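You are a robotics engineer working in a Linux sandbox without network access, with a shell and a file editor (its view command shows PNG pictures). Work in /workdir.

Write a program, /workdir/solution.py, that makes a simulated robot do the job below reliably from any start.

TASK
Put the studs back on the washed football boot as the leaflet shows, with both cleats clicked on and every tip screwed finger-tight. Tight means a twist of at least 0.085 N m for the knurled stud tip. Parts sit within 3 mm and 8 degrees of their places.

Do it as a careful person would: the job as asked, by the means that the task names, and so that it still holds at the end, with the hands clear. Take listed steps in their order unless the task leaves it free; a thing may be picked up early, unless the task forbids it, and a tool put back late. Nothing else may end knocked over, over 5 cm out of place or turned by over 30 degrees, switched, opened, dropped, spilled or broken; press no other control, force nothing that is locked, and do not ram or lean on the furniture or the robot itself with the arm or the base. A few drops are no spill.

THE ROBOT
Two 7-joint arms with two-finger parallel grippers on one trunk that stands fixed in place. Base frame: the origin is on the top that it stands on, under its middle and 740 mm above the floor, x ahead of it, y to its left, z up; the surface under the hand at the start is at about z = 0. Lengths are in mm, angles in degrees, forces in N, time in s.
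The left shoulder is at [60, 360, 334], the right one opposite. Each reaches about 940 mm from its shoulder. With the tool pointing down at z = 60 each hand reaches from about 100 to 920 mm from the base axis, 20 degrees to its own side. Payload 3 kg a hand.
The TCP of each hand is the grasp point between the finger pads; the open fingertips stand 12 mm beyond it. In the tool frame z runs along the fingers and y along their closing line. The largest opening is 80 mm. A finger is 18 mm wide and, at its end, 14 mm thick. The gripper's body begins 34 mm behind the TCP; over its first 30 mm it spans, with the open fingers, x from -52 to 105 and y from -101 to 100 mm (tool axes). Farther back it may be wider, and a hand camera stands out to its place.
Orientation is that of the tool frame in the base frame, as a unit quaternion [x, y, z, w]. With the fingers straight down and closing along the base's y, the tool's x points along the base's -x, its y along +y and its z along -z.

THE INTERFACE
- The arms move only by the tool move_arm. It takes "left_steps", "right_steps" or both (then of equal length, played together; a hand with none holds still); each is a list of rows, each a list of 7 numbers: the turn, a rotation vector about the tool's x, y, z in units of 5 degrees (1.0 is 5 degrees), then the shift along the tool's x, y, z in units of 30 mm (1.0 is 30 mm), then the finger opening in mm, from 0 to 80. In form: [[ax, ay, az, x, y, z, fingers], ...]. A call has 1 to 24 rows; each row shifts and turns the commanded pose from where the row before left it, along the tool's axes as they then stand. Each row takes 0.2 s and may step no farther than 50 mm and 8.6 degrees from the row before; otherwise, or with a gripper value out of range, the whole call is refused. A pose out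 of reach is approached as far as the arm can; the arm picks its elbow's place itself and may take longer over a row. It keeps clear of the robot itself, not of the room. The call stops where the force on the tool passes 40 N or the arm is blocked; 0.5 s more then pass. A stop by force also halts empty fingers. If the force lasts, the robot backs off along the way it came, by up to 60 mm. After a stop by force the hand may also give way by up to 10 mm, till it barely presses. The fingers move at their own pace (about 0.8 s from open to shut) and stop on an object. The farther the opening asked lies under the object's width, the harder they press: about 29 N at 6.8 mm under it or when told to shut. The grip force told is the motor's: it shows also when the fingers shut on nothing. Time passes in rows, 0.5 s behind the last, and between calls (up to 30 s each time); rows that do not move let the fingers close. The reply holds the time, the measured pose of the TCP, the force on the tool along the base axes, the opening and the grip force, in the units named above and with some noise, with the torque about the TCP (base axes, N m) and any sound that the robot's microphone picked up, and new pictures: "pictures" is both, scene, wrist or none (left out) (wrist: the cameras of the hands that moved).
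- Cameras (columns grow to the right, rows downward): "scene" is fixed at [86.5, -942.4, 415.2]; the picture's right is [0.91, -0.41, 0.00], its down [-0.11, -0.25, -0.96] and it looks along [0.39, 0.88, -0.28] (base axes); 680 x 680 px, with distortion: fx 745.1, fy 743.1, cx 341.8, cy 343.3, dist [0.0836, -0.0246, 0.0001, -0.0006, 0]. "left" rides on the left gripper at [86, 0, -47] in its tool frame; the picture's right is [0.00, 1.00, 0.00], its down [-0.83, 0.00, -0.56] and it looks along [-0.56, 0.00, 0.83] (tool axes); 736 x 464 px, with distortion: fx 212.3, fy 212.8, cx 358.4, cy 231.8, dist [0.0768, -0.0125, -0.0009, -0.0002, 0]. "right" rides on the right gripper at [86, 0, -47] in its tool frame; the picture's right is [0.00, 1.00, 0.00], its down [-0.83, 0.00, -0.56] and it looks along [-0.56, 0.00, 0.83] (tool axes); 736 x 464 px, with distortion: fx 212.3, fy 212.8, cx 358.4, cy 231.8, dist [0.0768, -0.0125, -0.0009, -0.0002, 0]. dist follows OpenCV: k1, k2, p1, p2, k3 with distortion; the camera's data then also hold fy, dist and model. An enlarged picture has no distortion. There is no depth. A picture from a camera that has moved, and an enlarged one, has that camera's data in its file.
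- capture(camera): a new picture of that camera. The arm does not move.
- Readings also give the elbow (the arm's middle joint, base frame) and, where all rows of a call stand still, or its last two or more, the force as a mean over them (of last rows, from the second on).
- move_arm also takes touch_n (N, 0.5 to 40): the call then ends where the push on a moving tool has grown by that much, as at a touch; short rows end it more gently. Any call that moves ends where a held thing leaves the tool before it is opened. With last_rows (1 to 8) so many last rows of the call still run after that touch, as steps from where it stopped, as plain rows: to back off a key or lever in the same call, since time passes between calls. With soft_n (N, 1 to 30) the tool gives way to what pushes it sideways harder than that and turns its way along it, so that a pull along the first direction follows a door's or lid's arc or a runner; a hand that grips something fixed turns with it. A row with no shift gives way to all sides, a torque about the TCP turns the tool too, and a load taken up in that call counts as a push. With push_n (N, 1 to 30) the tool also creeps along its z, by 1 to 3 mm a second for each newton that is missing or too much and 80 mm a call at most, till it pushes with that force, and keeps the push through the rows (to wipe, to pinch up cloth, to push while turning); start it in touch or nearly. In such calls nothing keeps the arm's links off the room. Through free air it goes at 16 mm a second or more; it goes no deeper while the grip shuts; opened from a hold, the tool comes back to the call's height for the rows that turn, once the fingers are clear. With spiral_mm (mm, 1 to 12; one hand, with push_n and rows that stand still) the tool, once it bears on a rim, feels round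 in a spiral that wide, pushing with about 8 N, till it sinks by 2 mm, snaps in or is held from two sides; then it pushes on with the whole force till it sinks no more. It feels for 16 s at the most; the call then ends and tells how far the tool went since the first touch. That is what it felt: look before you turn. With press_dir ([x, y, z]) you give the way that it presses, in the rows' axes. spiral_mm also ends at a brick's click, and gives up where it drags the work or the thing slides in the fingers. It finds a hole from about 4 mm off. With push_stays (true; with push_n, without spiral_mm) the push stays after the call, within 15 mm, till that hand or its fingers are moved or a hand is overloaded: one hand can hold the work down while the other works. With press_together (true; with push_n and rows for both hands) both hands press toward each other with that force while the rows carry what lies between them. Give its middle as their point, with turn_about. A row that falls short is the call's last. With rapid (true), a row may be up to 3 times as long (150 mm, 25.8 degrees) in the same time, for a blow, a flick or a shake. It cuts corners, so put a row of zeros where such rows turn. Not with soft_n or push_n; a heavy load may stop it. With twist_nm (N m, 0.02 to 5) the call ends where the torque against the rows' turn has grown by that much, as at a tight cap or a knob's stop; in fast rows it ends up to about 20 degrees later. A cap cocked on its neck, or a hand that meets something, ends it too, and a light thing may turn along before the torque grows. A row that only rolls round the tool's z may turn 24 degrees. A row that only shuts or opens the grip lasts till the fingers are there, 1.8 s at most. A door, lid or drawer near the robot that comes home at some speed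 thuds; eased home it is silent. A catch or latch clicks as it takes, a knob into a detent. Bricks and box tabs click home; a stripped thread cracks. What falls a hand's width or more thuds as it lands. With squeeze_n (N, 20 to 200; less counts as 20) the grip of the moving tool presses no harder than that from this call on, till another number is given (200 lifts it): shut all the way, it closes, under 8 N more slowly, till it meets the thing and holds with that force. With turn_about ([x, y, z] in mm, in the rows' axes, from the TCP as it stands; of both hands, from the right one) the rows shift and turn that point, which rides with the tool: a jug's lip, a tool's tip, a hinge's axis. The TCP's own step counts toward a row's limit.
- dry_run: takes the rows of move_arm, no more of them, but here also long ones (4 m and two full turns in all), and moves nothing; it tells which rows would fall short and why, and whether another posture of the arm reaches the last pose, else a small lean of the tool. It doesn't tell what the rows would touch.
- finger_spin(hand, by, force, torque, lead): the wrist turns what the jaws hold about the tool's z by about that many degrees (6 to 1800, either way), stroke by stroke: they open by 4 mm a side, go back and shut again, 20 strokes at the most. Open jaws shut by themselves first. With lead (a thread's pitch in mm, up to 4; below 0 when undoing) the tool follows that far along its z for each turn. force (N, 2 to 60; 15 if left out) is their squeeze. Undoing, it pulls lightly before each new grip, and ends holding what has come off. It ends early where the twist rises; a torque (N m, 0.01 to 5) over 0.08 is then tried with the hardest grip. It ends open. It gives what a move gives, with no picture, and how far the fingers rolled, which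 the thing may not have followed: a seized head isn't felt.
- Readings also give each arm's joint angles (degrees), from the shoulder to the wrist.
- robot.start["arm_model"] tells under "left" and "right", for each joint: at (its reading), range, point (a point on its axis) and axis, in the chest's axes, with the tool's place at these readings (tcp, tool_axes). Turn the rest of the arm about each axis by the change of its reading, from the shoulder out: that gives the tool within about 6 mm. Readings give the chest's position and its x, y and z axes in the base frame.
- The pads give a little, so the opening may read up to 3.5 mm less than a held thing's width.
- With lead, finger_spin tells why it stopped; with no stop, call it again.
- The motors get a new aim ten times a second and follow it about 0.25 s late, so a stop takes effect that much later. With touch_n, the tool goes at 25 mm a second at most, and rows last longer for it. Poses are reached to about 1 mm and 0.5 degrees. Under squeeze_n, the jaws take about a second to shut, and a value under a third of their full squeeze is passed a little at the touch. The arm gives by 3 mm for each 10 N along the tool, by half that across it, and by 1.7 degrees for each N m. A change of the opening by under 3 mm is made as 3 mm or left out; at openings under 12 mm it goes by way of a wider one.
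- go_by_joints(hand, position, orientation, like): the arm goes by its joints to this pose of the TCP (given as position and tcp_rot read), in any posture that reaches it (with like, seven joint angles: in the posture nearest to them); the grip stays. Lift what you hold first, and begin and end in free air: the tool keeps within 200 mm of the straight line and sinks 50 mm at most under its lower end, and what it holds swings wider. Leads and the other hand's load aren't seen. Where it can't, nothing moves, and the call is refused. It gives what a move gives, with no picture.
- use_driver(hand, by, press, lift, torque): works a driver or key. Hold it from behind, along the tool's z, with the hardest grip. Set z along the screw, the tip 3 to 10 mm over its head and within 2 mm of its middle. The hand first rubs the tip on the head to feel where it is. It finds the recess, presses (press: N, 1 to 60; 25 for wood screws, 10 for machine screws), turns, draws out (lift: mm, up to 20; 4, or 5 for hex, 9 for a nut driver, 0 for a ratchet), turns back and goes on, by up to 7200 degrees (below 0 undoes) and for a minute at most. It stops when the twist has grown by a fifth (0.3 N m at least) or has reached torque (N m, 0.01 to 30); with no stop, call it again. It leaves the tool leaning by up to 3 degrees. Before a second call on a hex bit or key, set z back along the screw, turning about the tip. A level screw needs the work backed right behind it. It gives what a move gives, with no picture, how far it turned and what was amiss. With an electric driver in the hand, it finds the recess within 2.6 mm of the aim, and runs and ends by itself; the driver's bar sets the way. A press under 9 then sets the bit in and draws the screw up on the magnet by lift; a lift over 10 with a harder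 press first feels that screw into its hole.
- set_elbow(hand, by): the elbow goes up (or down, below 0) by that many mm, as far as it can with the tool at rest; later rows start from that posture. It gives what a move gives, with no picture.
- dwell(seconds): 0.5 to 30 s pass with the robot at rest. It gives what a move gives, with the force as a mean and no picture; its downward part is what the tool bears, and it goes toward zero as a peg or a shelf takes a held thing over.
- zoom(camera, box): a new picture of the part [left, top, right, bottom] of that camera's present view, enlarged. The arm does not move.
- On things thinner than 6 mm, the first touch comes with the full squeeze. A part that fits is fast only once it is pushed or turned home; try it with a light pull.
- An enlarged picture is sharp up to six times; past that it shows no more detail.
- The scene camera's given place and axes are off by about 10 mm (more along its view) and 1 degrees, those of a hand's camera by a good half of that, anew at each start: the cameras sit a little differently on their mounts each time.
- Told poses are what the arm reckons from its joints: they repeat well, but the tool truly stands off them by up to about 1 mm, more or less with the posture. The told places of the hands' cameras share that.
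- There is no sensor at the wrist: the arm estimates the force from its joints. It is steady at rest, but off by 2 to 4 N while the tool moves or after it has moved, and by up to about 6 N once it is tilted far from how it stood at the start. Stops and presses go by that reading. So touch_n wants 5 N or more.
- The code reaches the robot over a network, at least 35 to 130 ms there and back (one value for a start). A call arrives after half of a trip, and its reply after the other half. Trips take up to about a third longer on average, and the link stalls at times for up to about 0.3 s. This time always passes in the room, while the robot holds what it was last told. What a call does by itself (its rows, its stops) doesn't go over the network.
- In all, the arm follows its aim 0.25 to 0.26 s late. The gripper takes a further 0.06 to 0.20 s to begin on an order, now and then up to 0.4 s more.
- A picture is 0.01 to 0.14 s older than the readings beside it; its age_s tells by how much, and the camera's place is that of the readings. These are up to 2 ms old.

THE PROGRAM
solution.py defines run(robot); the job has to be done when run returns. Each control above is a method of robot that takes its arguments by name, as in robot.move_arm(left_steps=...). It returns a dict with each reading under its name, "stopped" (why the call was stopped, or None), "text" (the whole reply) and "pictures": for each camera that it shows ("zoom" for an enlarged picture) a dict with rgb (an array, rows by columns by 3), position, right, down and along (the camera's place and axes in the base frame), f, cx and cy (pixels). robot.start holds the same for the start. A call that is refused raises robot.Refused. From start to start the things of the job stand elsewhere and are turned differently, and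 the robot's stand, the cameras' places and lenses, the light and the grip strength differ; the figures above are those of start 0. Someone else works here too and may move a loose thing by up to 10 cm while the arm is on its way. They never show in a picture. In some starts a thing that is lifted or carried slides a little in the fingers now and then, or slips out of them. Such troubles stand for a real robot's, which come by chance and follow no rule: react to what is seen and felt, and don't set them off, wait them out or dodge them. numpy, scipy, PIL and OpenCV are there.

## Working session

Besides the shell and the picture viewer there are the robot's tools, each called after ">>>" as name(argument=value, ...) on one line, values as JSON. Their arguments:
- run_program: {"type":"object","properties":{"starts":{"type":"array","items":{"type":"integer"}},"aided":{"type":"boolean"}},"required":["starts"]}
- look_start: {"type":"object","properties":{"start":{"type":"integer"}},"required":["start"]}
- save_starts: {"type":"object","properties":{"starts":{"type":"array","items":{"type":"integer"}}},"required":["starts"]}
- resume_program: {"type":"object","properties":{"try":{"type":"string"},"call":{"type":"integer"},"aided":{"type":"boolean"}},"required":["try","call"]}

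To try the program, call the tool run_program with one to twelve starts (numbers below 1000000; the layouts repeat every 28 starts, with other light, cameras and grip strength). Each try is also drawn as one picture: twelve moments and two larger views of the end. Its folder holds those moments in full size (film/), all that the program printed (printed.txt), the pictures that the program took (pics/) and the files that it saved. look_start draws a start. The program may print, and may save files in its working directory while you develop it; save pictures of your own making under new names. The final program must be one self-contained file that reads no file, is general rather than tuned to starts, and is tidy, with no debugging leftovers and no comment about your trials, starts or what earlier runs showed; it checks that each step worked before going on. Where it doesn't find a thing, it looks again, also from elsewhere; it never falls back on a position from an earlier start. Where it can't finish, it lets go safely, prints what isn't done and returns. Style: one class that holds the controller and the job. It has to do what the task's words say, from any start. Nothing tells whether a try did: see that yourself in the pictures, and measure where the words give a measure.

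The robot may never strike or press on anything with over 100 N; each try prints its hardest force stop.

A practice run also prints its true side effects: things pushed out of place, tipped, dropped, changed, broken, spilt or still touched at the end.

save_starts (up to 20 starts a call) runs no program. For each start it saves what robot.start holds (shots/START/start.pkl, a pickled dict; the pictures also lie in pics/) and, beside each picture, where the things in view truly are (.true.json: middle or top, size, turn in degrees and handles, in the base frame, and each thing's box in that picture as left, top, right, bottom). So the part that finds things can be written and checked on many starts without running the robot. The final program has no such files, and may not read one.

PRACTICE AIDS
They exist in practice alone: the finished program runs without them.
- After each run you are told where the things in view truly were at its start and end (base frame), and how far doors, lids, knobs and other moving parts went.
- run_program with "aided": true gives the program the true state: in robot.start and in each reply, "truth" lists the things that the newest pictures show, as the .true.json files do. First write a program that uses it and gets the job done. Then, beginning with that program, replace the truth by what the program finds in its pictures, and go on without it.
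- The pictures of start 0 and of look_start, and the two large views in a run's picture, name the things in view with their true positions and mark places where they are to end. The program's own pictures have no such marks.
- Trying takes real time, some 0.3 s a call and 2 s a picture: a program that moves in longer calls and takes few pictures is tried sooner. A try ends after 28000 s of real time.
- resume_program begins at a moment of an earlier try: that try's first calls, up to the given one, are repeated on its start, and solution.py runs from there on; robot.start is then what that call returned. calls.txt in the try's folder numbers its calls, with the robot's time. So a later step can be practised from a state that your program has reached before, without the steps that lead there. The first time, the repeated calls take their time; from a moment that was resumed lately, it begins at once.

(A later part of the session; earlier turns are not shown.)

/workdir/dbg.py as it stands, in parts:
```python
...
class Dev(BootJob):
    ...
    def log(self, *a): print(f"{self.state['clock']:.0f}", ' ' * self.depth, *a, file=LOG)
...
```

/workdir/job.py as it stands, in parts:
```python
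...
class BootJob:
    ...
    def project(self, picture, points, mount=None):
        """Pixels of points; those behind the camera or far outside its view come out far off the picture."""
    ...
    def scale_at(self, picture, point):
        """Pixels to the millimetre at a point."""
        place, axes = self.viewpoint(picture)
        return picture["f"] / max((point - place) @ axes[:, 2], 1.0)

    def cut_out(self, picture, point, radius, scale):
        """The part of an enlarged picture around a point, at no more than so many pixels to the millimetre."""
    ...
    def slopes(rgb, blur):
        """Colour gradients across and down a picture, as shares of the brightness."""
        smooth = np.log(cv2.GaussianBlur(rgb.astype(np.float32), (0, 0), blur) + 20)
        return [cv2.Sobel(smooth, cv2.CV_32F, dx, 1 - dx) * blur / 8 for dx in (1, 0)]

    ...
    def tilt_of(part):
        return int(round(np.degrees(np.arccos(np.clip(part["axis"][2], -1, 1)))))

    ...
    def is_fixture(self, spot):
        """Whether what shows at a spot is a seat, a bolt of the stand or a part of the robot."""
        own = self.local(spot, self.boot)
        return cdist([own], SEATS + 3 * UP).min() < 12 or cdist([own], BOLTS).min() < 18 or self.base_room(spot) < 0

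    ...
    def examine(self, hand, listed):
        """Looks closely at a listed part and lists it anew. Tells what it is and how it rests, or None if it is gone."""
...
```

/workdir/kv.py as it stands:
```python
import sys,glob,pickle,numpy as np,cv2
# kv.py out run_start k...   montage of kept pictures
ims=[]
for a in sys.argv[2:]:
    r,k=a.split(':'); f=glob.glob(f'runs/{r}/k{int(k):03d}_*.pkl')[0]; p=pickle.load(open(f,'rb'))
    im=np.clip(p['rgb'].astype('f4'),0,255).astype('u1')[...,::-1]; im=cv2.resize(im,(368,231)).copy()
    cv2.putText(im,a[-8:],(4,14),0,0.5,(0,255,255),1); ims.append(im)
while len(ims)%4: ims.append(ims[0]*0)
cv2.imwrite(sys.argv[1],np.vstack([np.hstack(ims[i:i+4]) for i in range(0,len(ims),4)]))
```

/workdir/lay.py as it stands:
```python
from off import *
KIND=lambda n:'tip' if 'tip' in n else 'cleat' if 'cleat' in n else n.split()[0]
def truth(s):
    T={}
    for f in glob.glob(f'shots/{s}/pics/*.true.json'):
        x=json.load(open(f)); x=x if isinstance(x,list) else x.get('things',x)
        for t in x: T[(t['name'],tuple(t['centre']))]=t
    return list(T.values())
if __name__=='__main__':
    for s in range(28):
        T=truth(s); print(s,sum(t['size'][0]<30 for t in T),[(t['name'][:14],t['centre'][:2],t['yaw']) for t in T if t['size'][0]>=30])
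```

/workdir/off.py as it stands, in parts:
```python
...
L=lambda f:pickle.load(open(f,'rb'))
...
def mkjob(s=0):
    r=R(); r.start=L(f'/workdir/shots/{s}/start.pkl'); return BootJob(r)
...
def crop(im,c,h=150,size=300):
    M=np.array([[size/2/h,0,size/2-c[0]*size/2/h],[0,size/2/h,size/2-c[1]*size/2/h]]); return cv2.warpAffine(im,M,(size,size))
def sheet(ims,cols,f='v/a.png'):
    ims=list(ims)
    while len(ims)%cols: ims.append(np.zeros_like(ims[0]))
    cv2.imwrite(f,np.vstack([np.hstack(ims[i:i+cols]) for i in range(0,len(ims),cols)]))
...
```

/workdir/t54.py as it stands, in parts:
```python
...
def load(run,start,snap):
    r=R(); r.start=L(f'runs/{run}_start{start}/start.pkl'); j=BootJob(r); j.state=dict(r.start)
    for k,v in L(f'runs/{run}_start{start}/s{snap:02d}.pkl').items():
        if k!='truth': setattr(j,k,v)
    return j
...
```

```bash
cd /workdir && sed -n 1,13p runs/046_start114/log.txt | cut -c1-200; grep -n "zoom\|capture" runs/046_start114/calls.txt | sed -n 22,46p | cut -c1-140; ls runs/046_start114/pics | sed -n 1,200p | grep png | tr '\n' ' '; cat t54.py | head -40
```

```text
26  get_bearings left -> None mount[2.64, -4.59, 3.93, 0.27, 0.13, -0.53] sole[289.7 -98.1   0.2   0.4] leaf[ 418.1 -442.     1. ] cpu6
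54  get_bearings right -> None mount[-0.46, -3.46, 0.98, -0.75, 0.11, -0.08] sole[290.9 -99.6  -0.1  -0. ] leaf[ 418. -444.    0.] 
117   examine right -> (tip [ 315.1 -469.1    8. ]  2.00) k1 w80.0  
126   examine right -> (tip [ 376.7 -254.8    8. ]  2.00) k2 w80.0  
129   examine right -> (tip [ 385.9 -225.7    8. ]  2.00) k3 w80.0  
140   examine left -> None k4 w80.0  
144   examine left -> (white [ 329.2 -181.3  152.4] [0.9, -0.45, 0.0] 2.00) k5 w80.0  
150   examine left -> None k6 w80.0  
161   examine right -> (tip [ 434.5 -143.3    8. ]  2.00) k7 w80.0  
174   examine left -> (cleat [200.8 -27.7   7. ]  2.00) k8 w80.0  
185   examine right -> (tip [378.8 -12.6   8. ]  2.00) k9 w80.0  
192   examine right -> (cleat [237.1 281.6   7. ]  2.00) k10 w80.0  
192  survey [[ 190.9  -99.6] [ 360.9  150.4] [ 410.9  -99.6] [ 360.9  -> None {'peg board': '[354.5 207.2  70.4]', 'block': '[ 321.4 -350.1   90. ]'} w[306 146]1.8 w[322 193]1.8 w[386 223]1.7 w[403 27
49:49 54.0 s zoom
55:55 66.5 s zoom
56:56 66.6 s zoom
57:57 66.6 s zoom
58:58 66.7 s zoom
64:64 78.5 s zoom
65:65 78.5 s zoom
66:66 78.6 s zoom
67:67 78.7 s zoom
71:71 86.0 s zoom
72:72 86.1 s zoom
73:73 86.1 s zoom
74:74 86.2 s zoom
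78:78 92.9 s zoom
79:79 92.9 s zoom
80:80 93.0 s zoom
81:81 93.0 s zoom
87:87 117.0 s zoom
92:92 125.8 s zoom
95:95 128.8 s zoom
101:101 140.2 s zoom
104:104 144.0 s zoom
108:108 149.9 s zoom
114:114 161.1 s zoom
121:121 174.3 s zoom
000_left.png 000_right.png 000_scene.png 006_left.png 007_zoom.png 008_zoom.png 012_zoom.png 013_zoom.png 016_zoom.png 017_zoom.png 021_zoom.png 022_zoom.png 027_zoom.png 028_zoom.png 036_right.png 037_zoom.png 038_zoom.png 041_zoom.png 042_zoom.png 046_zoom.png 047_zoom.png 050_zoom.png 051_zoom.png 056_zoom.png 057_zoom.png 065_zoom.png 066_zoom.png 067_zoom.png 068_zoom.png 076_zoom.png 077_zoom.png 078_zoom.png 079_zoom.png 084_zoom.png 085_zoom.png 086_zoom.png 087_zoom.png 092_zoom.png 093_zoom.png 094_zoom.png 095_zoom.png 103_zoom.png 1042_zoom.png 1052_zoom.png 1069_zoom.png 1083_zoom.png 1084_zoom.png 109_zoom.png 1133_zoom.png 1134_zoom.png 1135_zoom.png 1136_zoom.png 113_zoom.png 1142_zoom.png 1143_zoom.png 1144_zoom.png 1145_zoom.png 1149_zoom.png 1150_zoom.png 1151_zoom.png 1152_zoom.png 1156_zoom.png 1157_zoom.png 1158_zoom.png 1159_zoom.png 1165_zoom.png 1170_zoom.png 1180_zoom.png 1185_zoom.png 1188_zoom.png 1191_zoom.png 1194_zoom.png 1198_zoom.png 1204_zoom.png 120_zoom.png 1210_zoom.png 1213_zoom.png 1216_zoom.png 1219_zoom.png 1222_zoom.png 1228_zoom.png 1234_zoom.png 1235_zoom.png 1236_zoom.png 1237_zoom.png 123_zoom.png 1243_zoom.png 1244_zoom.png 1245_zoom.png 1246_zoom.png 1251_zoom.png 1252_zoom.png 1253_zoom.png 1254_zoom.png 1259_zoom.png 1260_zoom.png 1261_zoom.png 1262_zoom.png 1267_zoom.png 1271_zoom.png from off import *
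def load(run,start,snap):
    r=R(); r.start=L(f'runs/{run}_start{start}/start.pkl'); j=BootJob(r); j.state=dict(r.start)
    for k,v in L(f'runs/{run}_start{start}/s{snap:02d}.pkl').items():
        if k!='truth': setattr(j,k,v)
    return j
def setq(s,h,q):
    q=np.array(q,float); _,_,tcp,axes=s.links(h,q); s.state.update({f'{h}_joint angles':q.copy(),f'{h}_position':tcp[0],f'{h}_tcp_rot':Rotation.from_matrix(axes[6][0]).as_quat()})
if __name__=='__main__':
    j=load('042',81,10)
    p=[p for p in j.loose if abs(p['at'][0]-121)<3][0]
    setq(j,'right',[45.5,-40.1,0.1,65.2,-0.3,89.8,-119.4]); setq(j,'left',j.parked('left',p['at'])); j.opening['right']=20.6
    t=time.time(); plans=list(j.grips(p,TILTS)); print(time.time()-t,len(plans))
    seen=set()
    for pl in plans:
        key=(pl['hand'],tuple(pl['grip'].round()))
        if key in seen: continue
        seen.add(key); h=pl['hand']
        setq(j,j.other(h),j.parked(j.other(h),p['at'])); setq(j,h,PARKED)
        t=time.time()
        try: r=len(j.route(h,pl['door']))
        except Trouble: r=None
        print(key[0],pl['grip'].round(),round(pl['cost'],1),len(pl['places']),pl['door'].round(),j.free_air(h,pl['door'])[0].round(),r,round(time.time()-t))
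```

```bash
cd /workdir && cat off.py; cat > mont.py <<'E'
import sys, cv2, numpy as np
out, run = sys.argv[1:3]; ims=[]
for n in sys.argv[3:]:
    import glob
    f=glob.glob(f'runs/{run}/pics/{int(n):03d}_*.png')[0]
    im=cv2.resize(cv2.imread(f),(552,348),interpolation=cv2.INTER_AREA); cv2.putText(im,n,(5,18),0,0.6,(0,255,255),1); ims.append(im)
while len(ims)%2: ims.append(ims[0]*0)
cv2.imwrite(out,np.vstack([np.hstack(ims[i:i+2]) for i in range(0,len(ims),2)]))
E
python mont.py /tmp/m.png 046_start114 65 66 67 68; python kv.py /tmp/k.png 046_start114:4 046_start114:5 046_start114:6 046_start130:10 046_start130:11
```

```text
import pickle, cv2, numpy as np, importlib, glob, time
from job import *
np.set_printoptions(suppress=True, precision=2, linewidth=160)
L=lambda f:pickle.load(open(f,'rb'))
class R: Refused=KeyboardInterrupt
def mkjob(s=0):
    r=R(); r.start=L(f'/workdir/shots/{s}/start.pkl'); return BootJob(r)
def draw(pic,pix,col=(0,255,255),im=None,gain=1.5):
    if im is None: im=np.clip(pic['rgb'][...,::-1]*gain,0,255).astype('uint8').copy()
    for p in pix: cv2.circle(im,tuple(np.round(p*4).astype(int)),4,col,-1,cv2.LINE_AA,2)
    return im
def crop(im,c,h=150,size=300):
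    M=np.array([[size/2/h,0,size/2-c[0]*size/2/h],[0,size/2/h,size/2-c[1]*size/2/h]]); return cv2.warpAffine(im,M,(size,size))
def sheet(ims,cols,f='v/a.png'):
    ims=list(ims)
    while len(ims)%cols: ims.append(np.zeros_like(ims[0]))
    cv2.imwrite(f,np.vstack([np.hstack(ims[i:i+cols]) for i in range(0,len(ims),cols)]))
import json, os
def loadpic(f,hand):
    d=json.load(open(f.replace('.png','.json'))); d={k:(np.array(v) if isinstance(v,list) else v) for k,v in d.items()}
    d['rgb']=cv2.imread(f)[...,::-1].astype('f4'); d['hand']=hand; return d
def load22(s,run='022'):
    d=L(f'/workdir/runs/{run}_start{s}/survey.pkl'); r=R(); r.start=d['start']; j=BootJob(r)
    for k in ('boot','leaflet','sole','mount','tint','boards'): setattr(j,k,d[k])
    for p in d['tiles']+[c[1] for c in d['close']]: p['rgb']=p['rgb'].astype('f4')
    return j,d
```

View /tmp/m.png

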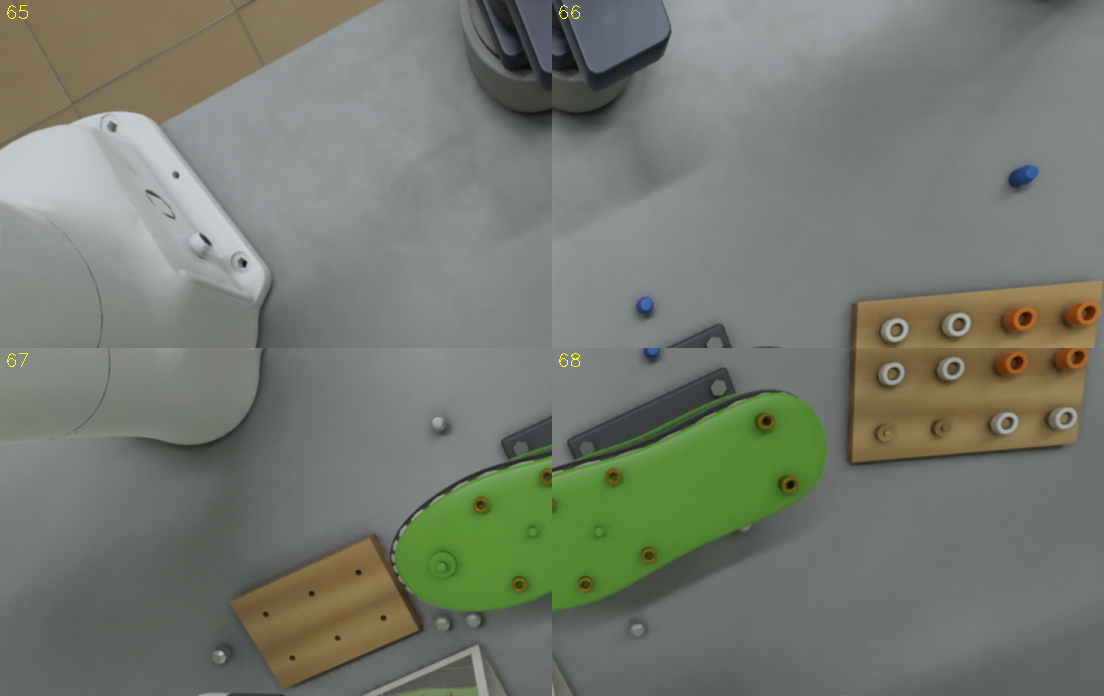

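View /tmp/k.png

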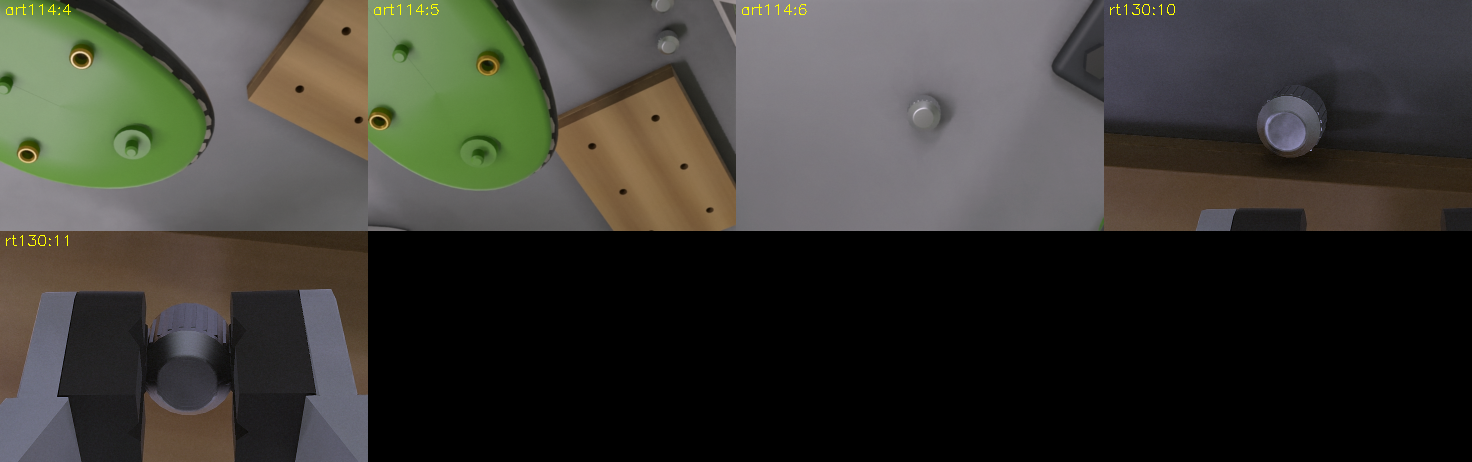

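```bash
cd /workdir && ls runs | tr '\n' ' ' | cut -c1-1500; echo; ls runs/04[2-6]*/k*_examine.pkl | wc -l; grep -h "examine.*None" runs/04[236]*/log.txt | wc -l; grep -n "examine" runs/046_start114/log.txt | grep None | cut -c1-80 | wc -l; ls shots | tr '\n' ' '; ls shots/2 shots/2/pics; cat kv.py
```

```text
002_start1 004_start0 005_start0 006_start0 007_start0 008_start0 009_start0 010_start0 011_start0 012_start0 013_start0 014_start0 015_start0 016_start0 017_start0 018_start0 019_start0 020_start0 021_start0 021_start10 021_start26 021_start6 022_start11 022_start16 022_start20 022_start24 022_start26 022_start8 023_start0 024_start0 024_start11 025_start11 026_start10 026_start11 026_start6 027_start10 028_start10 029_start1 029_start12 029_start13 029_start14 029_start2 029_start3 029_start4 029_start5 029_start7 029_start9 030_start15 030_start17 030_start18 030_start19 030_start21 030_start22 030_start23 030_start25 030_start27 031_start14 031_start15 032_start15 033_start28 033_start33 033_start39 033_start46 033_start48 033_start50 034_start33 035_start33 036_start33 037_start0 038_start0 038_start1 038_start28 038_start33 038_start39 038_start46 038_start48 038_start50 039_start0 039_start1 039_start2 039_start3 040_start29 040_start34 040_start38 040_start53 040_start54 040_start74 041_start53 042_start58 042_start59 042_start60 042_start63 042_start64 042_start65 042_start68 042_start69 042_start71 042_start72 042_start73 042_start81 043_start100 043_start102 043_start103 043_start105 043_start107 043_start108 043_start109 043_start110 043_start111 043_start91 043_start93 043_start98 044_start100 045_start102 046_start113 046_start114 046_start117 046_start120 046_start122 046_start123 046_start126 046_start128 046_start130 046_start135 046_start137 046_start138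 

1550
424
167
0 1 10 11 12 13 14 15 16 17 18 19 2 20 21 22 23 24 25 26 27 3 4 5 6 7 8 9 shots/2:
pics
start.pkl

shots/2/pics:
000_left.json
000_left.png
000_left.true.json
000_right.json
000_right.png
000_right.true.json
000_scene.json
000_scene.png
000_scene.true.json
import sys,glob,pickle,numpy as np,cv2
# kv.py out run_start k...   montage of kept pictures
ims=[]
for a in sys.argv[2:]:
    r,k=a.split(':'); f=glob.glob(f'runs/{r}/k{int(k):03d}_*.pkl')[0]; p=pickle.load(open(f,'rb'))
    im=np.clip(p['rgb'].astype('f4'),0,255).astype('u1')[...,::-1]; im=cv2.resize(im,(368,231)).copy()
    cv2.putText(im,a[-8:],(4,14),0,0.5,(0,255,255),1); ims.append(im)
while len(ims)%4: ims.append(ims[0]*0)
cv2.imwrite(sys.argv[1],np.vstack([np.hstack(ims[i:i+4]) for i in range(0,len(ims),4)]))
```

```bash
cd /workdir && cat > t60.py <<'E'
from t54 import *
import sys, job, os
from multiprocessing import Pool
def work(f):
    run,start=f.split('/')[1].split('_start')
    try: j=load(run,int(start),0)
    except Exception: return None
    p=L(f); p['rgb']=p['rgb'].astype('f4'); j.mount=p['mount']; j.boards=p['boards']; j.sole=p['sole']; h,listed=p['args']
    j.zoom=lambda *a:p; j.loose=[]; j.blanks=[]
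    out={}
    def mx(it,*a,**k):
        if 'key' in k and 'default' in k:
            it=list(it); r=max(it,*a,**k)
            if r is not None: out['best']=r; out['credit']=k['key'](r)
            return r
        return max(it,*a,**k)
    job.max=mx
    r=j.examine(h,{**listed})
    del job.max
    if 'best' in out:
        c=j.cut_out(p,listed['at'],24,8); a,d=j.slopes(c['rgb'],max(.9,.2*j.scale_at(c,listed['at']))); g=np.sqrt((a**2+d**2).sum(-1))
        out['grad']=np.percentile(g,[50,90,97,99.5]); out['fixture']=j.is_fixture(out['best']['at'])
    return {**out,'f':f,'old':p['result'],'new':r,'listed':listed,'w':p['width'],'scale':j.scale_at(p,listed['at'])}
if __name__=='__main__':
    cv2.setNumThreads(1)
    fs=sorted(glob.glob('runs/04[236]*/k*_examine.pkl'))
    fs=[f for f in fs if not('start114' in f and int(f.split('/k')[1][:3])>110) and not('start130' in f and int(f.split('/k')[1][:3])>100)]
    print(len(fs),flush=True)
    with Pool(2) as P: rs=P.map(work,fs,chunksize=8)
    pickle.dump([r for r in rs if r],open(sys.argv[1],'wb'))
E
export OMP_NUM_THREADS=1 OPENBLAS_NUM_THREADS=1; python -c "
from t60 import *
t=time.time()
for f in ['runs/046_start114/k006_examine.pkl','runs/046_start114/k005_examine.pkl','runs/046_start114/k002_examine.pkl']:
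    r=work(f); print(r['credit'],r['best'],r['grad'],r['listed'],r['scale'])
print(time.time()-t)"; (time python t60.py /tmp/ex_old.pkl) > /tmp/t60.txt 2>&1 &
sleep 1; cd /workdir; for s in 122 117 126 113 135; do echo == $s; grep -B4 "pick RAISED\|travel RAISED\|leave RAISED\|put_aside RAISED\|wriggle RAISED\|offer RAISED\|get_bearings RAISED" runs/046_start$s/log.txt | grep -v "next_step\|survey\|excess\|  bare" | cut -c1-190; done
```

```text
0.3640251127937403 {'kind': 'tip', 'at': array([ 203.02, -170.77,    8.  ]), 'axis': array([0., 0., 1.]), 'fit': np.float64(0.37125382692855224)} [0.   0.01 0.03 0.08] {'kind': 'tip', 'at': array([ 204.12, -173.64,    8.  ]), 'axis': array([0., 0., 1.]), 'merit': np.float64(1.3816237744473492)} 4.629820177927201
0.42006743609604413 {'kind': 'white', 'at': array([ 329.19, -181.34,  152.46]), 'axis': array([ 0.9 , -0.45,  0.  ]), 'fit': np.float64(0.48006743609604413)} [0.01 0.07 0.19 0.32] {'kind': 'tip', 'at': array([ 330.7 , -182.85,  151.5 ]), 'axis': array([0., 0., 1.]), 'merit': np.float64(1.09023041974159)} 4.57174250464862
0.5909685984088653 {'kind': 'tip', 'at': array([ 376.72, -254.76,    8.01]), 'axis': array([0., 0., 1.]), 'fit': np.float64(0.5929500582753061)} [0.01 0.03 0.1  0.21] {'kind': 'tip', 'at': array([ 376.22, -255.77,    8.  ]), 'axis': array([0., 0., 1.]), 'merit': np.float64(1.4883646934422972)} 4.581754848453045
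1.671708345413208
== 122
782   plan_fetch 6 <r [168   0   0   0   0] c0.1 (tip [160.   -8.6   8. ]  2.00)> 
798   examine right -> (tip [157.2  -7.6   8. ]  2.00) k32 w21.0  
806     descend [-0.8  0.3  0.3] 
815   travel RAISED Trouble('the tip slipped out of the fingers') p[178.8  56.  168.5] F[-0.5 -1.6 -0.1] w0.0 g32.8 [  70.    -2.7    4.   149.8    0.8   33.1 -113. ]
--
966   plan_fetch 1 <l [-83  44   0   0   9] c0.4 (tip [162.4  -5.5   6.8] [-0.14, -0.99, 0.0] 2.00)> cpu9
983   examine left -> (tip [164.4  -5.6   6.8] [-0.08, -1.0, 0.0] 2.00) k38 w23.2  
990     descend [ 0.4 -0.4 -0.3] 
993    check_grip left -> (tip [-2.9 -0.1 12.3] [-1.0, 0.0, -0.09] 0.38) k39 w12.3  
1001   put_aside RAISED Trouble('the tip slipped out of the fingers') p[161.3 -12.5  69.5] F[-0.6 -1.7  1.9] w0.0 g30.9
--
1122   put_aside left right -> None <l [] c4.0 (tip [ 357.5 -165.2   26. ]  2.00)> 
1122   plan_fetch 6 <r [0 0 0 0 0] c0.3 (tip [ 357.5 -165.2   26. ]  2.00)> 
1143   examine right -> (tip [ 359.  -163.4   26. ]  2.00) k45 w21.0  
1152     descend [-0.4  0.2  0.4] 
1163   travel RAISED Trouble('the tip slipped out of the fingers') p[369.9  22.2 267.5] F[-0.2 -0.5  0.8] w0.0 g33.4 [ 36.8  -2.9  16.3 131.3  -8.2  55.9 -74.9]
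--
1556   plan_fetch 5 <l [104   0   0   0   0] c0.1 (tip [ 160.  -128.6    8. ]  2.00)> 
1575   examine left -> (tip [ 159.7 -130.4    8. ]  2.00) k56 w20.2  
1582     descend [-0.1  0.3 -0.4] 
1586   leave RAISED Trouble('the tip slipped out of the fingers') p[ 160.5 -131.3   69.5] F[-1.2 -0.3  3.4] w0.0 g30.6 [  59.6   22.1   16.8  136.1  -14.9   23.4 -167. ]
1586   pick RAISED Trouble('the tip slipped out of the fingers') p[ 160.5 -131.3   69.5] F[-1.2 -0.3  3.4] w0.0 g30.6 [  59.6   22.1   16.8  136.1  -14.9   23.4 -167. ]
--
2152   examine right -> (tip [315.6  -1.1   8. ]  2.00) k81 w21.0  
2161     descend [ 0.4 -0.3 -0.4] 
2170    check_grip right -> (tip [ 4.7 -0.8 10.6] [-0.4, 0.0, -0.91] 0.63) k82 w12.6  
2192    ! move_arm [] stopped in row 3 (right hand): the arm was blocked (arm near the robot's body); the commanded pose is now the 
2192    leave RAISED Trouble('the right hand met something') p[170.5 -31.   83.6] F[-2.2  0.9 -1.2] w20.4 g0.0 [-12.2  21.   62.1 170.8 -24.8  -9.2 -47.9]
2192   put_aside RAISED Trouble('the right hand met something') p[170.5 -31.   83.6] F[-2.2  0.9 -1.2] w20.4 g0.0
2192  ! move_arm [] stopped in row 1 (right hand): the arm was blocked (arm near the robot's body); the commanded pose is now the 
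2192  leave RAISED Trouble('the right hand met something') p[170.6 -30.8  83.6] F[-3.1 -0.7  0.3] w20.4 g0.0 [-12.2  21.1  62.  170.7 -25.1  -9.2 -47.8]
2193  ! move_arm [] stopped in row 1 (right hand): the arm was blocked (arm near the robot's body); the commanded pose is now the 
2193  leave RAISED Trouble('the right hand met something') p[170.6 -30.8  83.6] F[-1.4  0.  -0.7] w20.4 g0.2 [-12.2  21.1  61.9 170.7 -25.2  -9.2 -47.6]
2194  ! move_arm [] stopped in row 1 (right hand): the arm was blocked (arm near the robot's body); the commanded pose is now the 
2194  leave RAISED Trouble('the right hand met something') p[170.7 -30.8  83.5] F[-1.7  0.9  0.5] w20.4 g0.0 [-12.1  21.1  61.8 170.7 -25.4  -9.2 -47.5]
2195  ! move_arm [] stopped in row 1 (right hand): the arm was blocked (arm near the robot's body); the commanded pose is now the 
2195  leave RAISED Trouble('the right hand met something') p[170.7 -30.7  83.5] F[-0.9 -1.6 -0.6] w20.4 g0.0 [-12.   21.1  61.7 170.7 -25.6  -9.2 -47.3]
== 117
1600   plan_fetch 2 <r [  0 -24   0  -5   9] c3.9 (tip [ 166.6 -106.     8. ]  2.00)> 
1637   ! move_arm [] stopped in row 7 (right hand): the arm was blocked (arm near the robot's body); the commanded pose is now the 
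1637   travel RAISED Trouble('the right hand met something') p[169.   -0.4 199.3] F[0.6 1.4 0. ] w20.4 g0.0 [  21.9  -42.    68.1  173.4  -23.5    2.8 -191.8]
1637   pick RAISED Trouble('the right hand met something') p[169.   -0.4 199.3] F[0.6 1.4 0. ] w20.4 g0.0 [  21.9  -42.    68.1  173.4  -23.5    2.8 -191.8]
== 126
248   put_aside right left right -> None <r [] c0.1 (tip [160.   90.5   8. ]  2.00)> 
248   plan_fetch 3 <r [294  49  -2  -6   9] c13.0 (cleat [ 236.4 -239.7    7. ]  2.00)> cpu14
294   examine right -> (cleat [ 236.8 -239.4    7. ]  2.00) k12 w20.5  
298   ! move_arm [] stopped in row 17 (right hand): the force on the tool passed its limit at 40 N (the readings are from after th
298   pick RAISED Trouble('the right hand met something') p[ 241.  -247.8   27.1] F[-1.3 -1.3 -0.6] w20.5 g0.0 [ 10.6  15.2  -4.4 168.   78.7  49.3  -6.5]
== 113
228     descend [-0.6 -0.1  0.3] 
230    check_grip left -> (tip [-4.2  0.2 12.2] [-0.53, -0.0, -0.85] 0.63) k10 w12.4  
254   put_aside left left right -> None <l [] c0.6 (tip [440.  211.4   8. ]  2.00)> 
254   plan_fetch 2 <l [  6 -23   5  -6   8] c3.7 (tip [168.3  82.4   8. ]  2.00)> cpu20
286   travel RAISED Trouble('there is no free way for the left arm') p[465.2 232.2  60.2] F[-1.3 -1.2  1.7] w20.4 g0.1 [ -11.7   22.6   20.9  136.3   22.5   46.1 -149.7]
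286   pick RAISED Trouble('there is no free way for the left arm') p[465.2 232.2  60.2] F[-1.3 -1.2  1.7] w20.4 g0.1 [ -11.7   22.6   20.9  136.3   22.5   46.1 -149.7]
--
286   plan_fetch 2 <r [362 -22  -4  -6   8] c4.3 (tip [168.3  82.4   8. ]  2.00)> cpu22
335   examine right -> (tip [166.7  82.7   8. ]  2.00) k11 w20.4  
343     descend [ 0.1  0.2 -0.1] 
346    check_grip right -> (tip [-3.1  0.1 11.5] [-0.5, 0.0, -0.87] 0.49) k12 w12.6  
363   put_aside RAISED Trouble('the tip slipped out of the fingers') p[512.4 254.4  25.5] F[-1.5  1.6 -0.5] w0.0 g27.8
--
601   plan_fetch 1 <r [168  -8   0  -5   9] c3.1 (cleat [207.7 338.7   7. ]  2.00)> 
617   examine right -> (cleat [208.2 338.3   7. ]  2.00) k23 w21.0  
624     descend [-0.2 -0.4 -0.2] 
628    check_grip right -> (cleat [-5.1 -0.6  8.6] [-0.11, 0.0, -0.99] 0.63) k24 w12.6  
646   put_aside RAISED Trouble('the cleat slipped out of the fingers') p[ 313.6 -386.9   32.9] F[-0.5  1.9  0.8] w0.0 g30.7
--
824    check_grip right -> (orange [ 3.1 -0.8  8.5] [0.06, 0.0, -1.0] 0.56) k33 w16.4  
824    sight_seat right [-21.  91. 150.] -> [219.3 140.1 149.9] k34 w16.4  
830      descend [-0.4  0.5 -3.5] 
833   offer right [-21.  91. 150.] -> None p[218.6 141.9 167.9] F[0.7 1.8 2. ] w16.4 g38.2 sunk-3.6 held[ 1.2 -0.8  8.3] 
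842   wriggle RAISED Trouble('the orange collar does not go onto its seat') p[218.9 142.9 167.6] F[0.7 2.  6.2] w16.4 g39.1
--
1523   plan_fetch 1 <r [216   0   0   0   0] c0.5 (white [333.4 326.4  19.5]  1.69)> 
1541   examine right -> (white [334.5 328.5  19.5]  2.00) k61 w25.0  
1548     descend [-0.2 -0.   0.1] 
1557   travel RAISED Trouble('the white collar slipped out of the fingers') p[319.2 192.2 189.4] F[ 0.4  1.7 -2. ] w0.0 g30.3 [ 61.6  20.3   3.5 113.5  -1.7  46.1 -42.8]
--
1962   plan_fetch 2 <l [256 -30   0  -5   9] c2.8 (tip [ 148.9 -262.     8. ]  2.00)> 
1976   examine left -> (tip [ 149.  -262.2    8. ]  2.00) k74 w21.0  
1983     descend [ 0.1 -0.  -0.2] 
1986    check_grip left -> (tip [-4.3  0.4 11.2] [-0.49, -0.0, -0.87] 0.66) k75 w12.6  
1992    travel RAISED Trouble('the tip slipped out of the fingers') p[ 174.9 -234.3  173.2] F[-1.5 -2.2  0. ] w0.0 g30.2 [ 45.8  20.5  35.6 130.3  39.1   7.1 -70.4]
1992   put_aside RAISED Trouble('the tip slipped out of the fingers') p[ 174.9 -234.3  173.2] F[-1.5 -2.2  0. ] w0.0 g30.2
--
2080   plan_fetch 2 <l [312   0   0   0   0] c0.4 (tip [440. 212.   8.]  2.00)> 
2088   examine left -> (tip [441.4 213.5   8. ]  2.00) k80 w20.4  
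2095     descend [ 0.2  0.  -0.3] 
2105     check_grip left -> (tip [ 3.4 -0.3 11.6]  0.59) k81 w12.4  
2105    offer RAISED Trouble('the tip has shifted in the fingers') p[212.1   1.7 204.3] F[ 0.   0.8 -0.2] w12.4 g39.0
== 135
57  get_bearings RAISED Trouble('the left camera does not make out the bushes') p[ 236.1 -163.   212.4] F[ 2.4 -1.6 -1. ] w80.0 g0.0
--
223   plan_fetch 1 <l [162 -26   5  -6  10] c16.9 (tip [ 179.9 -309.7    8. ]  2.00)> cpu20
268   examine left -> (tip [ 179.7 -309.5    8. ]  2.00) k9 w20.2  
278     descend [-3.4 -1.6 -7.3] 
278   pick RAISED Trouble('the fingers met something beside the tip') p[ 189.7 -312.7   24.9] F[ 2.5  0.6 -0.8] w20.2 g0.1 [  55.    64.6   29.4   69.3   -8.8   69.6 -121.6]
```

```bash
cd /workdir && grep -A6 "^2195" runs/046_start122/log.txt | tail -n 7 | cut -c1-200; grep "^214[0-9]\|^213[0-9]\|^212[0-9]" runs/046_start122/log.txt | tail -n 2| cut -c1-200; sed -n '1108,1150p' runs/046_start122/calls.txt | cut -c1-100 | tr '\n' ';'; echo; python - <<'E'
import glob,re,numpy as np
rows=[]
for f in sorted(glob.glob('runs/04[0236]_*/log.txt')):
    Ls=open(f).read().split('\n'); nslip=sum('next_step RAISED' in l and 'slipped' in l for l in Ls)
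    for i,l in enumerate(Ls):
        m=re.match(r'\d+    check_grip (\w+) -> \((\w+) \[(.*?)\] (\[.*?\])? ',l)
        if m:
            at=np.array(m[3].split(),float); ax=np.array(eval(m[4])) if m[4] else np.array([0,0,-1.])
            body=at+ax*{'tip':1.5,'cleat':-3}.get(m[2],0)
            nxt=' '.join(Ls[i+1:i+3]); rows.append((f[5:17],m[2],body[0],body[2],'slipped' in nxt,nslip))
print(len(rows))
for r in rows:
    if r[4] or abs(r[2])>6.3 or abs(r[2])+r[3]>16.8: print(r[0],r[1],'%.1f %.1f'%r[2:4],'SLIP' if r[4] else '',r[5])
E
```

```text
2195  leave RAISED Trouble('the right hand met something') p[170.7 -30.7  83.5] F[-0.9 -1.6 -0.6] w20.4 g0.0 [-12.   21.1  61.7 170.7 -25.6  -9.2 -47.3]
2199   plan_fetch 4 <r [168   0   0   0   0] c0.1 (tip [160.  -10.7   8. ]  2.00)> 
2212   examine right -> (tip [159.9 -13.    8. ]  2.00) k83 w20.4  
2219     descend [ 0.3  0.2 -0.2] 
2231     check_grip right -> (tip [-0.7  0.2 10.9]  0.61) k84 w12.0  
2231      bare [262.9 144.9 147.4] -> False  
2231     sight_seat right [-28.   -5.  146.4] -> [262.9 144.9 147.4] k85 w12.0  
2129   survey [ 238.6 -128.3    8. ] -> None {'peg board': '[321.8 461.2  90. ]', 'block': '[ 319.8 -101.2   90. ]'} t[315  -4]2.0 t[219  85]2.0 t[176 -89]2.0 t[ 226 -128]2.0 
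2129   plan_fetch 4 <r [104 -24   0   5   9] c2.7 (tip [315.1  -4.3   8. ]  2.00)> 
1108 2118.0 s go_by_joints;1109 2119.1 s dwell;1110 2119.2 s zoom;1111 2119.3 s zoom;1112 2119.4 s zoom;1113 2119.6 s zoom;1114 2125.3 s go_by_joints;1115 2127.9 s go_by_joints;1116 2129.0 s dwell;1117 2129.1 s zoom;1118 2135.5 s move_arm;1119 2138.0 s go_by_joints;1120 2139.7 s go_by_joints;1121 2142.4 s go_by_joints;1122 2144.6 s go_by_joints;1123 2146.2 s go_by_joints;1124 2147.9 s go_by_joints;1125 2151.9 s move_arm;1126 2152.0 s zoom;1127 2157.1 s move_arm;1128 2157.9 s move_arm;1129 2158.7 s move_arm;1130 2159.7 s move_arm;1131 2160.5 s move_arm;1132 2161.3 s move_arm;1133 2162.8 s move_arm;1134 2164.2 s move_arm;1135 2169.6 s move_arm;1136 2169.7 s zoom;1137 2171.9 s go_by_joints;1138 2173.8 s go_by_joints;1139 2175.3 s go_by_joints;1140 2180.8 s move_arm;1141 2183.3 s move_arm;1142 2185.7 s move_arm;1143 2188.3 s move_arm;1144 2189.6 s move_arm;1145 2190.4 s move_arm;1146 2191.7 s move_arm;1147 2192.5 s move_arm;1148 2193.3 s move_arm;1149 2194.1 s move_arm;1150 2194.9 s move_arm;
559
040_start54/ cleat 5.6 11.4  0
042_start59/ tip 6.8 9.6  0
042_start59/ tip -6.7 8.9  0
042_start60/ tip 6.5 9.1  0
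042_start63/ cleat -4.4 11.8 SLIP 1
042_start64/ cleat 5.5 11.4  0
042_start64/ tip -7.4 8.7  0
042_start65/ white -4.5 10.1 SLIP 2
042_start68/ orange 6.4 9.0  0
042_start68/ tip -6.8 9.4  0
042_start71/ tip 6.3 9.0  0
042_start71/ tip -7.0 9.2  0
042_start72/ cleat -6.5 11.0  0
042_start72/ cleat 6.6 9.9  0
042_start73/ cleat -5.2 11.8  0
042_start73/ tip -7.1 9.5  0
042_start81/ cleat -6.7 9.3  0
043_start100 cleat 7.2 9.9  0
043_start100 tip -6.4 9.8  0
043_start105 tip -6.5 9.1  0
043_start107 white 6.8 10.2  1
043_start108 tip -6.8 9.1  1
043_start108 tip -2.7 8.9 SLIP 1
043_start109 cleat -4.5 9.6 SLIP 4
043_start109 orange -6.5 9.9  4
043_start110 tip -7.7 8.4  0
043_start111 tip -6.5 9.6  0
043_start91/ cleat -5.7 11.3  0
043_start91/ tip -7.0 9.9  0
043_start91/ tip -6.7 8.3  0
043_start98/ tip -6.3 11.0  0
046_start113 tip -3.9 10.2 SLIP 4
046_start113 cleat -4.8 11.6 SLIP 4
046_start113 orange 7.0 9.5  4
046_start113 tip -5.0 9.9 SLIP 4
046_start117 tip 8.1 10.4  0
046_start122 tip -4.4 12.2 SLIP 4
046_start122 tip -7.4 10.3  4
046_start122 tip 6.6 10.8  4
046_start123 tip -6.7 9.4  0
046_start126 tip 7.0 11.0  0
046_start126 tip -6.4 10.6  0
046_start126 cleat 8.3 9.3  0
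046_start130 tip -7.4 10.3 SLIP 1
046_start135 tip -6.4 10.1  0
```

```bash
cd /workdir && cat mock.py; cat /tmp/t60.txt; grep -h "slipped" runs/04[0236]_*/log.txt | grep -v "next_step\|pick RAISED" | grep -o "p\[[^]]*\]" | sort -u | tr '\n' ' '
```

```text
import sys,os
os.environ['OMP_NUM_THREADS']=os.environ['OPENBLAS_NUM_THREADS']='1'
from off import *
from lay import KIND
DB=L('db.pkl')
class Mock(BootJob):
    def __init__(s,n,verbose=False):
        r=R(); r.start=L(f'shots/{n}/start.pkl'); super().__init__(r); d=DB[n]; s.verbose=verbose
        s.state=dict(r.start); s.boot=d['boot'].copy(); s.leaflet=d['leaflet']; s.boards=dict(d['boards']); s.sole={h:np.r_[s.boot,0] for h in HANDS}
        s.world=[]; s.notes=[]; s.picks=0; s.nlegs=0
        for t in d['parts']:
            tilt=min((0,51,90,135,180),key=lambda a:abs(a-t['tilt'])); h=HEAD.get((n,tilt),t['yaw'])
            p=s.resting(KIND(t['name']),np.array(t['centre']),s.turn(2,h)@s.turn(1,tilt)@UP)
            s.world.append({**p,'merit':1.5})
        s.grip=dict.fromkeys(HANDS); s.seen=0
        for h in HANDS: s.setq(h,PARKED.copy())
    def setq(s,h,q):
        _,_,tcp,axes=s.links(h,q); s.state.update({f'{h}_joint angles':q.copy(),f'{h}_position':tcp[0],f'{h}_tcp_rot':Rotation.from_matrix(axes[6][0]).as_quat()})
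    def get_bearings(s,h): pass
    def survey(s,spots):
        s.nsurvey=getattr(s,'nsurvey',0)+1
        if s.nsurvey>6: raise RuntimeError('NOPLAN many surveys '+' '.join(f"{p['kind'][0]}{(p['at']-s.boot)[:2].round()}/{s.tilt_of(p)}" for p in s.loose))
        for spot in spots:
            if not any(s.look_down(h,np.r_[spot[:2],0],(400,440)) for h in s.handiest(np.r_[spot[:2],0])): s.notes.append('nolook')
        new=[{**s.resting(p['kind'],p['at'],UP),'merit':1.5} for p in s.world if s.boot_distance(p['at'][None]+110*UP)[0]>0 and all(np.linalg.norm(p['at']-k['at'])>12 for k in s.loose)]
        s.loose+=new
        for part in sorted(new,key=lambda p:p['at'][1]):
            if s.ground(part['at'])!=PINS[0,2]: s.inspect(part)
    def inspect(s,part):
        n=s.seen; t=time.process_time(); super().inspect(part); t=time.process_time()-t
        if s.seen==n: s.notes.append(f"unseen{(part['at']-s.boot)[:2].round().astype(int)}")
        if t>8: s.notes.append(f'I{t:.0f}s')
    def call(s,control,**kw):
        s.state['stopped']=None; s.state['text']=''
        if control=='go_by_joints': s.setq(kw['hand'],np.array(kw['like'])); s.nlegs+=1
        elif control=='finger_spin': s.state['stopped']='rose to the torque'
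        elif control=='move_arm':
            h=[h for h in HANDS if f'{h}_steps' in kw][0]; p,a=s.pose(h); poses=[]
            for row in kw[f'{h}_steps']:
                p=p+a@row[3:6]*30; a=a@Rotation.from_rotvec(np.array(row[:3])*5,degrees=True).as_matrix(); poses.append((p,a))
            if all(not any(r[:2]) and not any(r[3:5]) and r[2] for r in kw[f'{h}_steps']):
                q=s.joints(h); q[6]+=MIRROR[h][6]*5*sum(r[2] for r in kw[f'{h}_steps']); s.setq(h,q)
            else:
                c=s.follow(h,s.joints(h),poses)
                if len(c)<=len(poses):
                    o=s.postures(h,p,a,0)
                    if not len(o): raise RuntimeError('unreachable')
                    q=o[np.linalg.norm(o-s.joints(h),axis=1).argmin()]
                    if abs(q-s.joints(h)).max()>45: s.notes.append(f'jump{abs(q-s.joints(h)).max():.0f}')
                    s.setq(h,q)
                else: s.setq(h,c[-1])
            if row[6]==0 and s.grip[h] is None:
                near=[w for w in s.world if np.linalg.norm(w['at']-p)<20]
                if near: s.world=[w for w in s.world if w is not near[0]]; s.grip[h]=s.in_tool(near[0],p,a); s.picks+=1
            if row[6]>0 and s.grip[h] is not None:
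                w=s.in_room(s.grip[h],p,a); s.grip[h]=None
                if w['at'][2]<100:
                    rests=min(SHAPES[w['kind']]['tilts'],key=lambda t:abs(t-s.tilt_of(w)))
                    s.world.append(s.resting(w['kind'],w['at'],s.turn(2,np.degrees(np.arctan2(*w['axis'][1::-1])))@s.turn(1,rests)@UP))
            s.state[f'{h}_width']=row[6] or (SHAPES[s.grip[h]['kind']]['width'] if s.grip[h] else 12.6)
        return s.state
    def examine(s,h,part):
        s.loose=[k for k in s.loose if k is not part]; s.seen+=1
        w=[w for w in s.world if np.linalg.norm(w['at']-part['at'])<12]
        if w: s.loose=[k for k in s.loose if np.linalg.norm(k['at']-w[0]['at'])>11]+[{**w[0],'merit':2.}]; return s.loose[-1]
    def check_grip(s,h): s.held[h]={**s.grip[h],'fit':.6}; return s.held[h]
    def sight_seat(s,h,seat): return s.on_sole(h,seat)
    def wriggle(s,*a): pass
    def make_good(s,*a): return False
    def press(s,*a): s.snapped=True
    def excess(s,*a): return 0
    def pick(s,plan):
        p=plan['part']
        if plan['grip'][1:].any(): s.notes.append(f"{p['kind'][0]}{(p['at']-s.boot)[:2].round().astype(int)}{'/%d'%s.tilt_of(p) if s.tilt_of(p) else ''}:{plan['hand'][0]}{plan['grip'][1]:.0f}{'b%d'%plan['grip'][2] if plan['grip'][2] else ''}{'c%.0f'%plan['cost'] if plan['cost']>ROOMY else ''}")
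        return super().pick(plan)
    def route(s,h,goal):
        t=time.process_time(); r=super().route(h,goal); t=time.process_time()-t
        if t>3 or len(r)>3: s.notes.append(f'R{len(r)}/{t:.0f}s')
        return r
    def screw_in(s,h,seat):
        if s.inside[h]['stroke']<200: s.notes.append(f"stroke{s.inside[h]['stroke']}")
        return super().screw_in(h,seat)
HEAD={(8,90):-172,(20,90):-87,(24,90):176,(11,90):102,(5,90):173,(26,90):77,(20,135):65}
def test(n):
    j=Mock(n); t=time.process_time(); bad=[]
    import signal,traceback
    def alarm(sig,fr): raise RuntimeError('NOPLAN TIMEOUT '+'>'.join(f.name for f in traceback.extract_stack(fr) if f.filename.endswith('job.py')))
    signal.signal(signal.SIGALRM,alarm); signal.alarm(int(os.environ.get('LIM',150)))
    j.persist(j.take_stock); j.notes.append(f'stock{time.process_time()-t:.0f}s/{j.nlegs}legs/{len(j.loose)}')
    while j.pending():
        kind,seat=j.pending()[0]
        try: j.persist(j.next_step)
        except Exception as e:
            j.done[tuple(seat)]=kind
            bad.append(f'{kind}{seat[:2]}: {e}')
            if 'NOPLAN' in str(e) and kind=='tip': break
            for h in HANDS: j.held[h]=j.grip[h]=j.inside[h]=None; j.setq(h,PARKED)
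    signal.alarm(0)
    return f"{n} cpu{time.process_time()-t:.0f} picks{j.picks} "+' '.join(j.notes)+(' BAD '+' | '.join(bad) if bad else '')
if __name__=='__main__':
    from multiprocessing import Pool
    with Pool(2) as p:
        for r in p.imap_unordered(test,[int(a) for a in sys.argv[1:]] or range(28)): print(r,flush=True)
1282
p[ 160.5 -131.3   69.5] p[ 174.9 -234.3  173.2] p[ 313.6 -386.9   32.9] p[161.3 -12.5  69.5] p[178.8  56.  168.5] p[202.4  15.4 201.2] p[262.9 225.3  43.6] p[318.8 -98.7 247.1] p[319.2 192.2 189.4] p[319.4  45.2 217.7] p[357.2 104.1  62.9] p[366.2 -20.9 116.2] p[369.9  22.2 267.5] p[383.4  -0.5 266.3] p[388.3 -20.8 269.5] p[409.1 -33.4 118.4] p[440.3   7.5  68.5] p[453.8  41.  261.3] p[460.6  86.1 237. ] p[506.8 -75.4 572.1] p[512.4 254.4  25.5] p[514.8  -9.9  91.3] 
```

```bash
cd /workdir && for i in $(seq 1 56); do if pgrep -f t60.py >/dev/null; then sleep 10; else break; fi; done; cat /tmp/t60.txt; cat > t61.py <<'E'
from t54 import *
import sys
rs=L(sys.argv[1]); lo,hi=map(float,sys.argv[2:4])
print(len(rs),sum('best' in r for r in rs),np.histogram([r['credit'] for r in rs if 'best' in r and not r['fixture']],np.arange(.1,.7,.04))[0])
sel=sorted([r for r in rs if 'best' in r and not r['fixture'] and lo<=r['credit']<hi],key=lambda r:-r['credit']); ims=[]
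j=mkjob()
for r in sel[:96]:
    p=L(r['f']); p['rgb']=p['rgb'].astype('f4'); j.mount=p['mount']; c=j.project(p,r['best']['at']); s=j.scale_at(p,r['best']['at'])
    g=110/max(np.median(p['rgb']),30); im=crop(np.clip(p['rgb'][...,::-1]*g,0,255).astype('u1'),c,16*s,110)
    cv2.putText(im,f"{r['credit']:.2f}{r['best']['kind'][0]}{j.tilt_of(r['best'])}",(2,11),0,.4,(0,255,255),1); cv2.putText(im,r['f'].split('start')[1].replace('/k',':')[:-12],(2,106),0,.35,(0,255,255),1); ims.append(im)
sheet(ims,12,'/tmp/m.png'); print(len(sel))
E
python t61.py /tmp/ex_old.pkl 0.28 0.50
```

```text
1282

real	5m48.985s
user	10m39.344s
sys	0m43.871s
1282 1255 [ 12  22  13  11  14   8  13   9  12  21  69 101 193 225]
70
```

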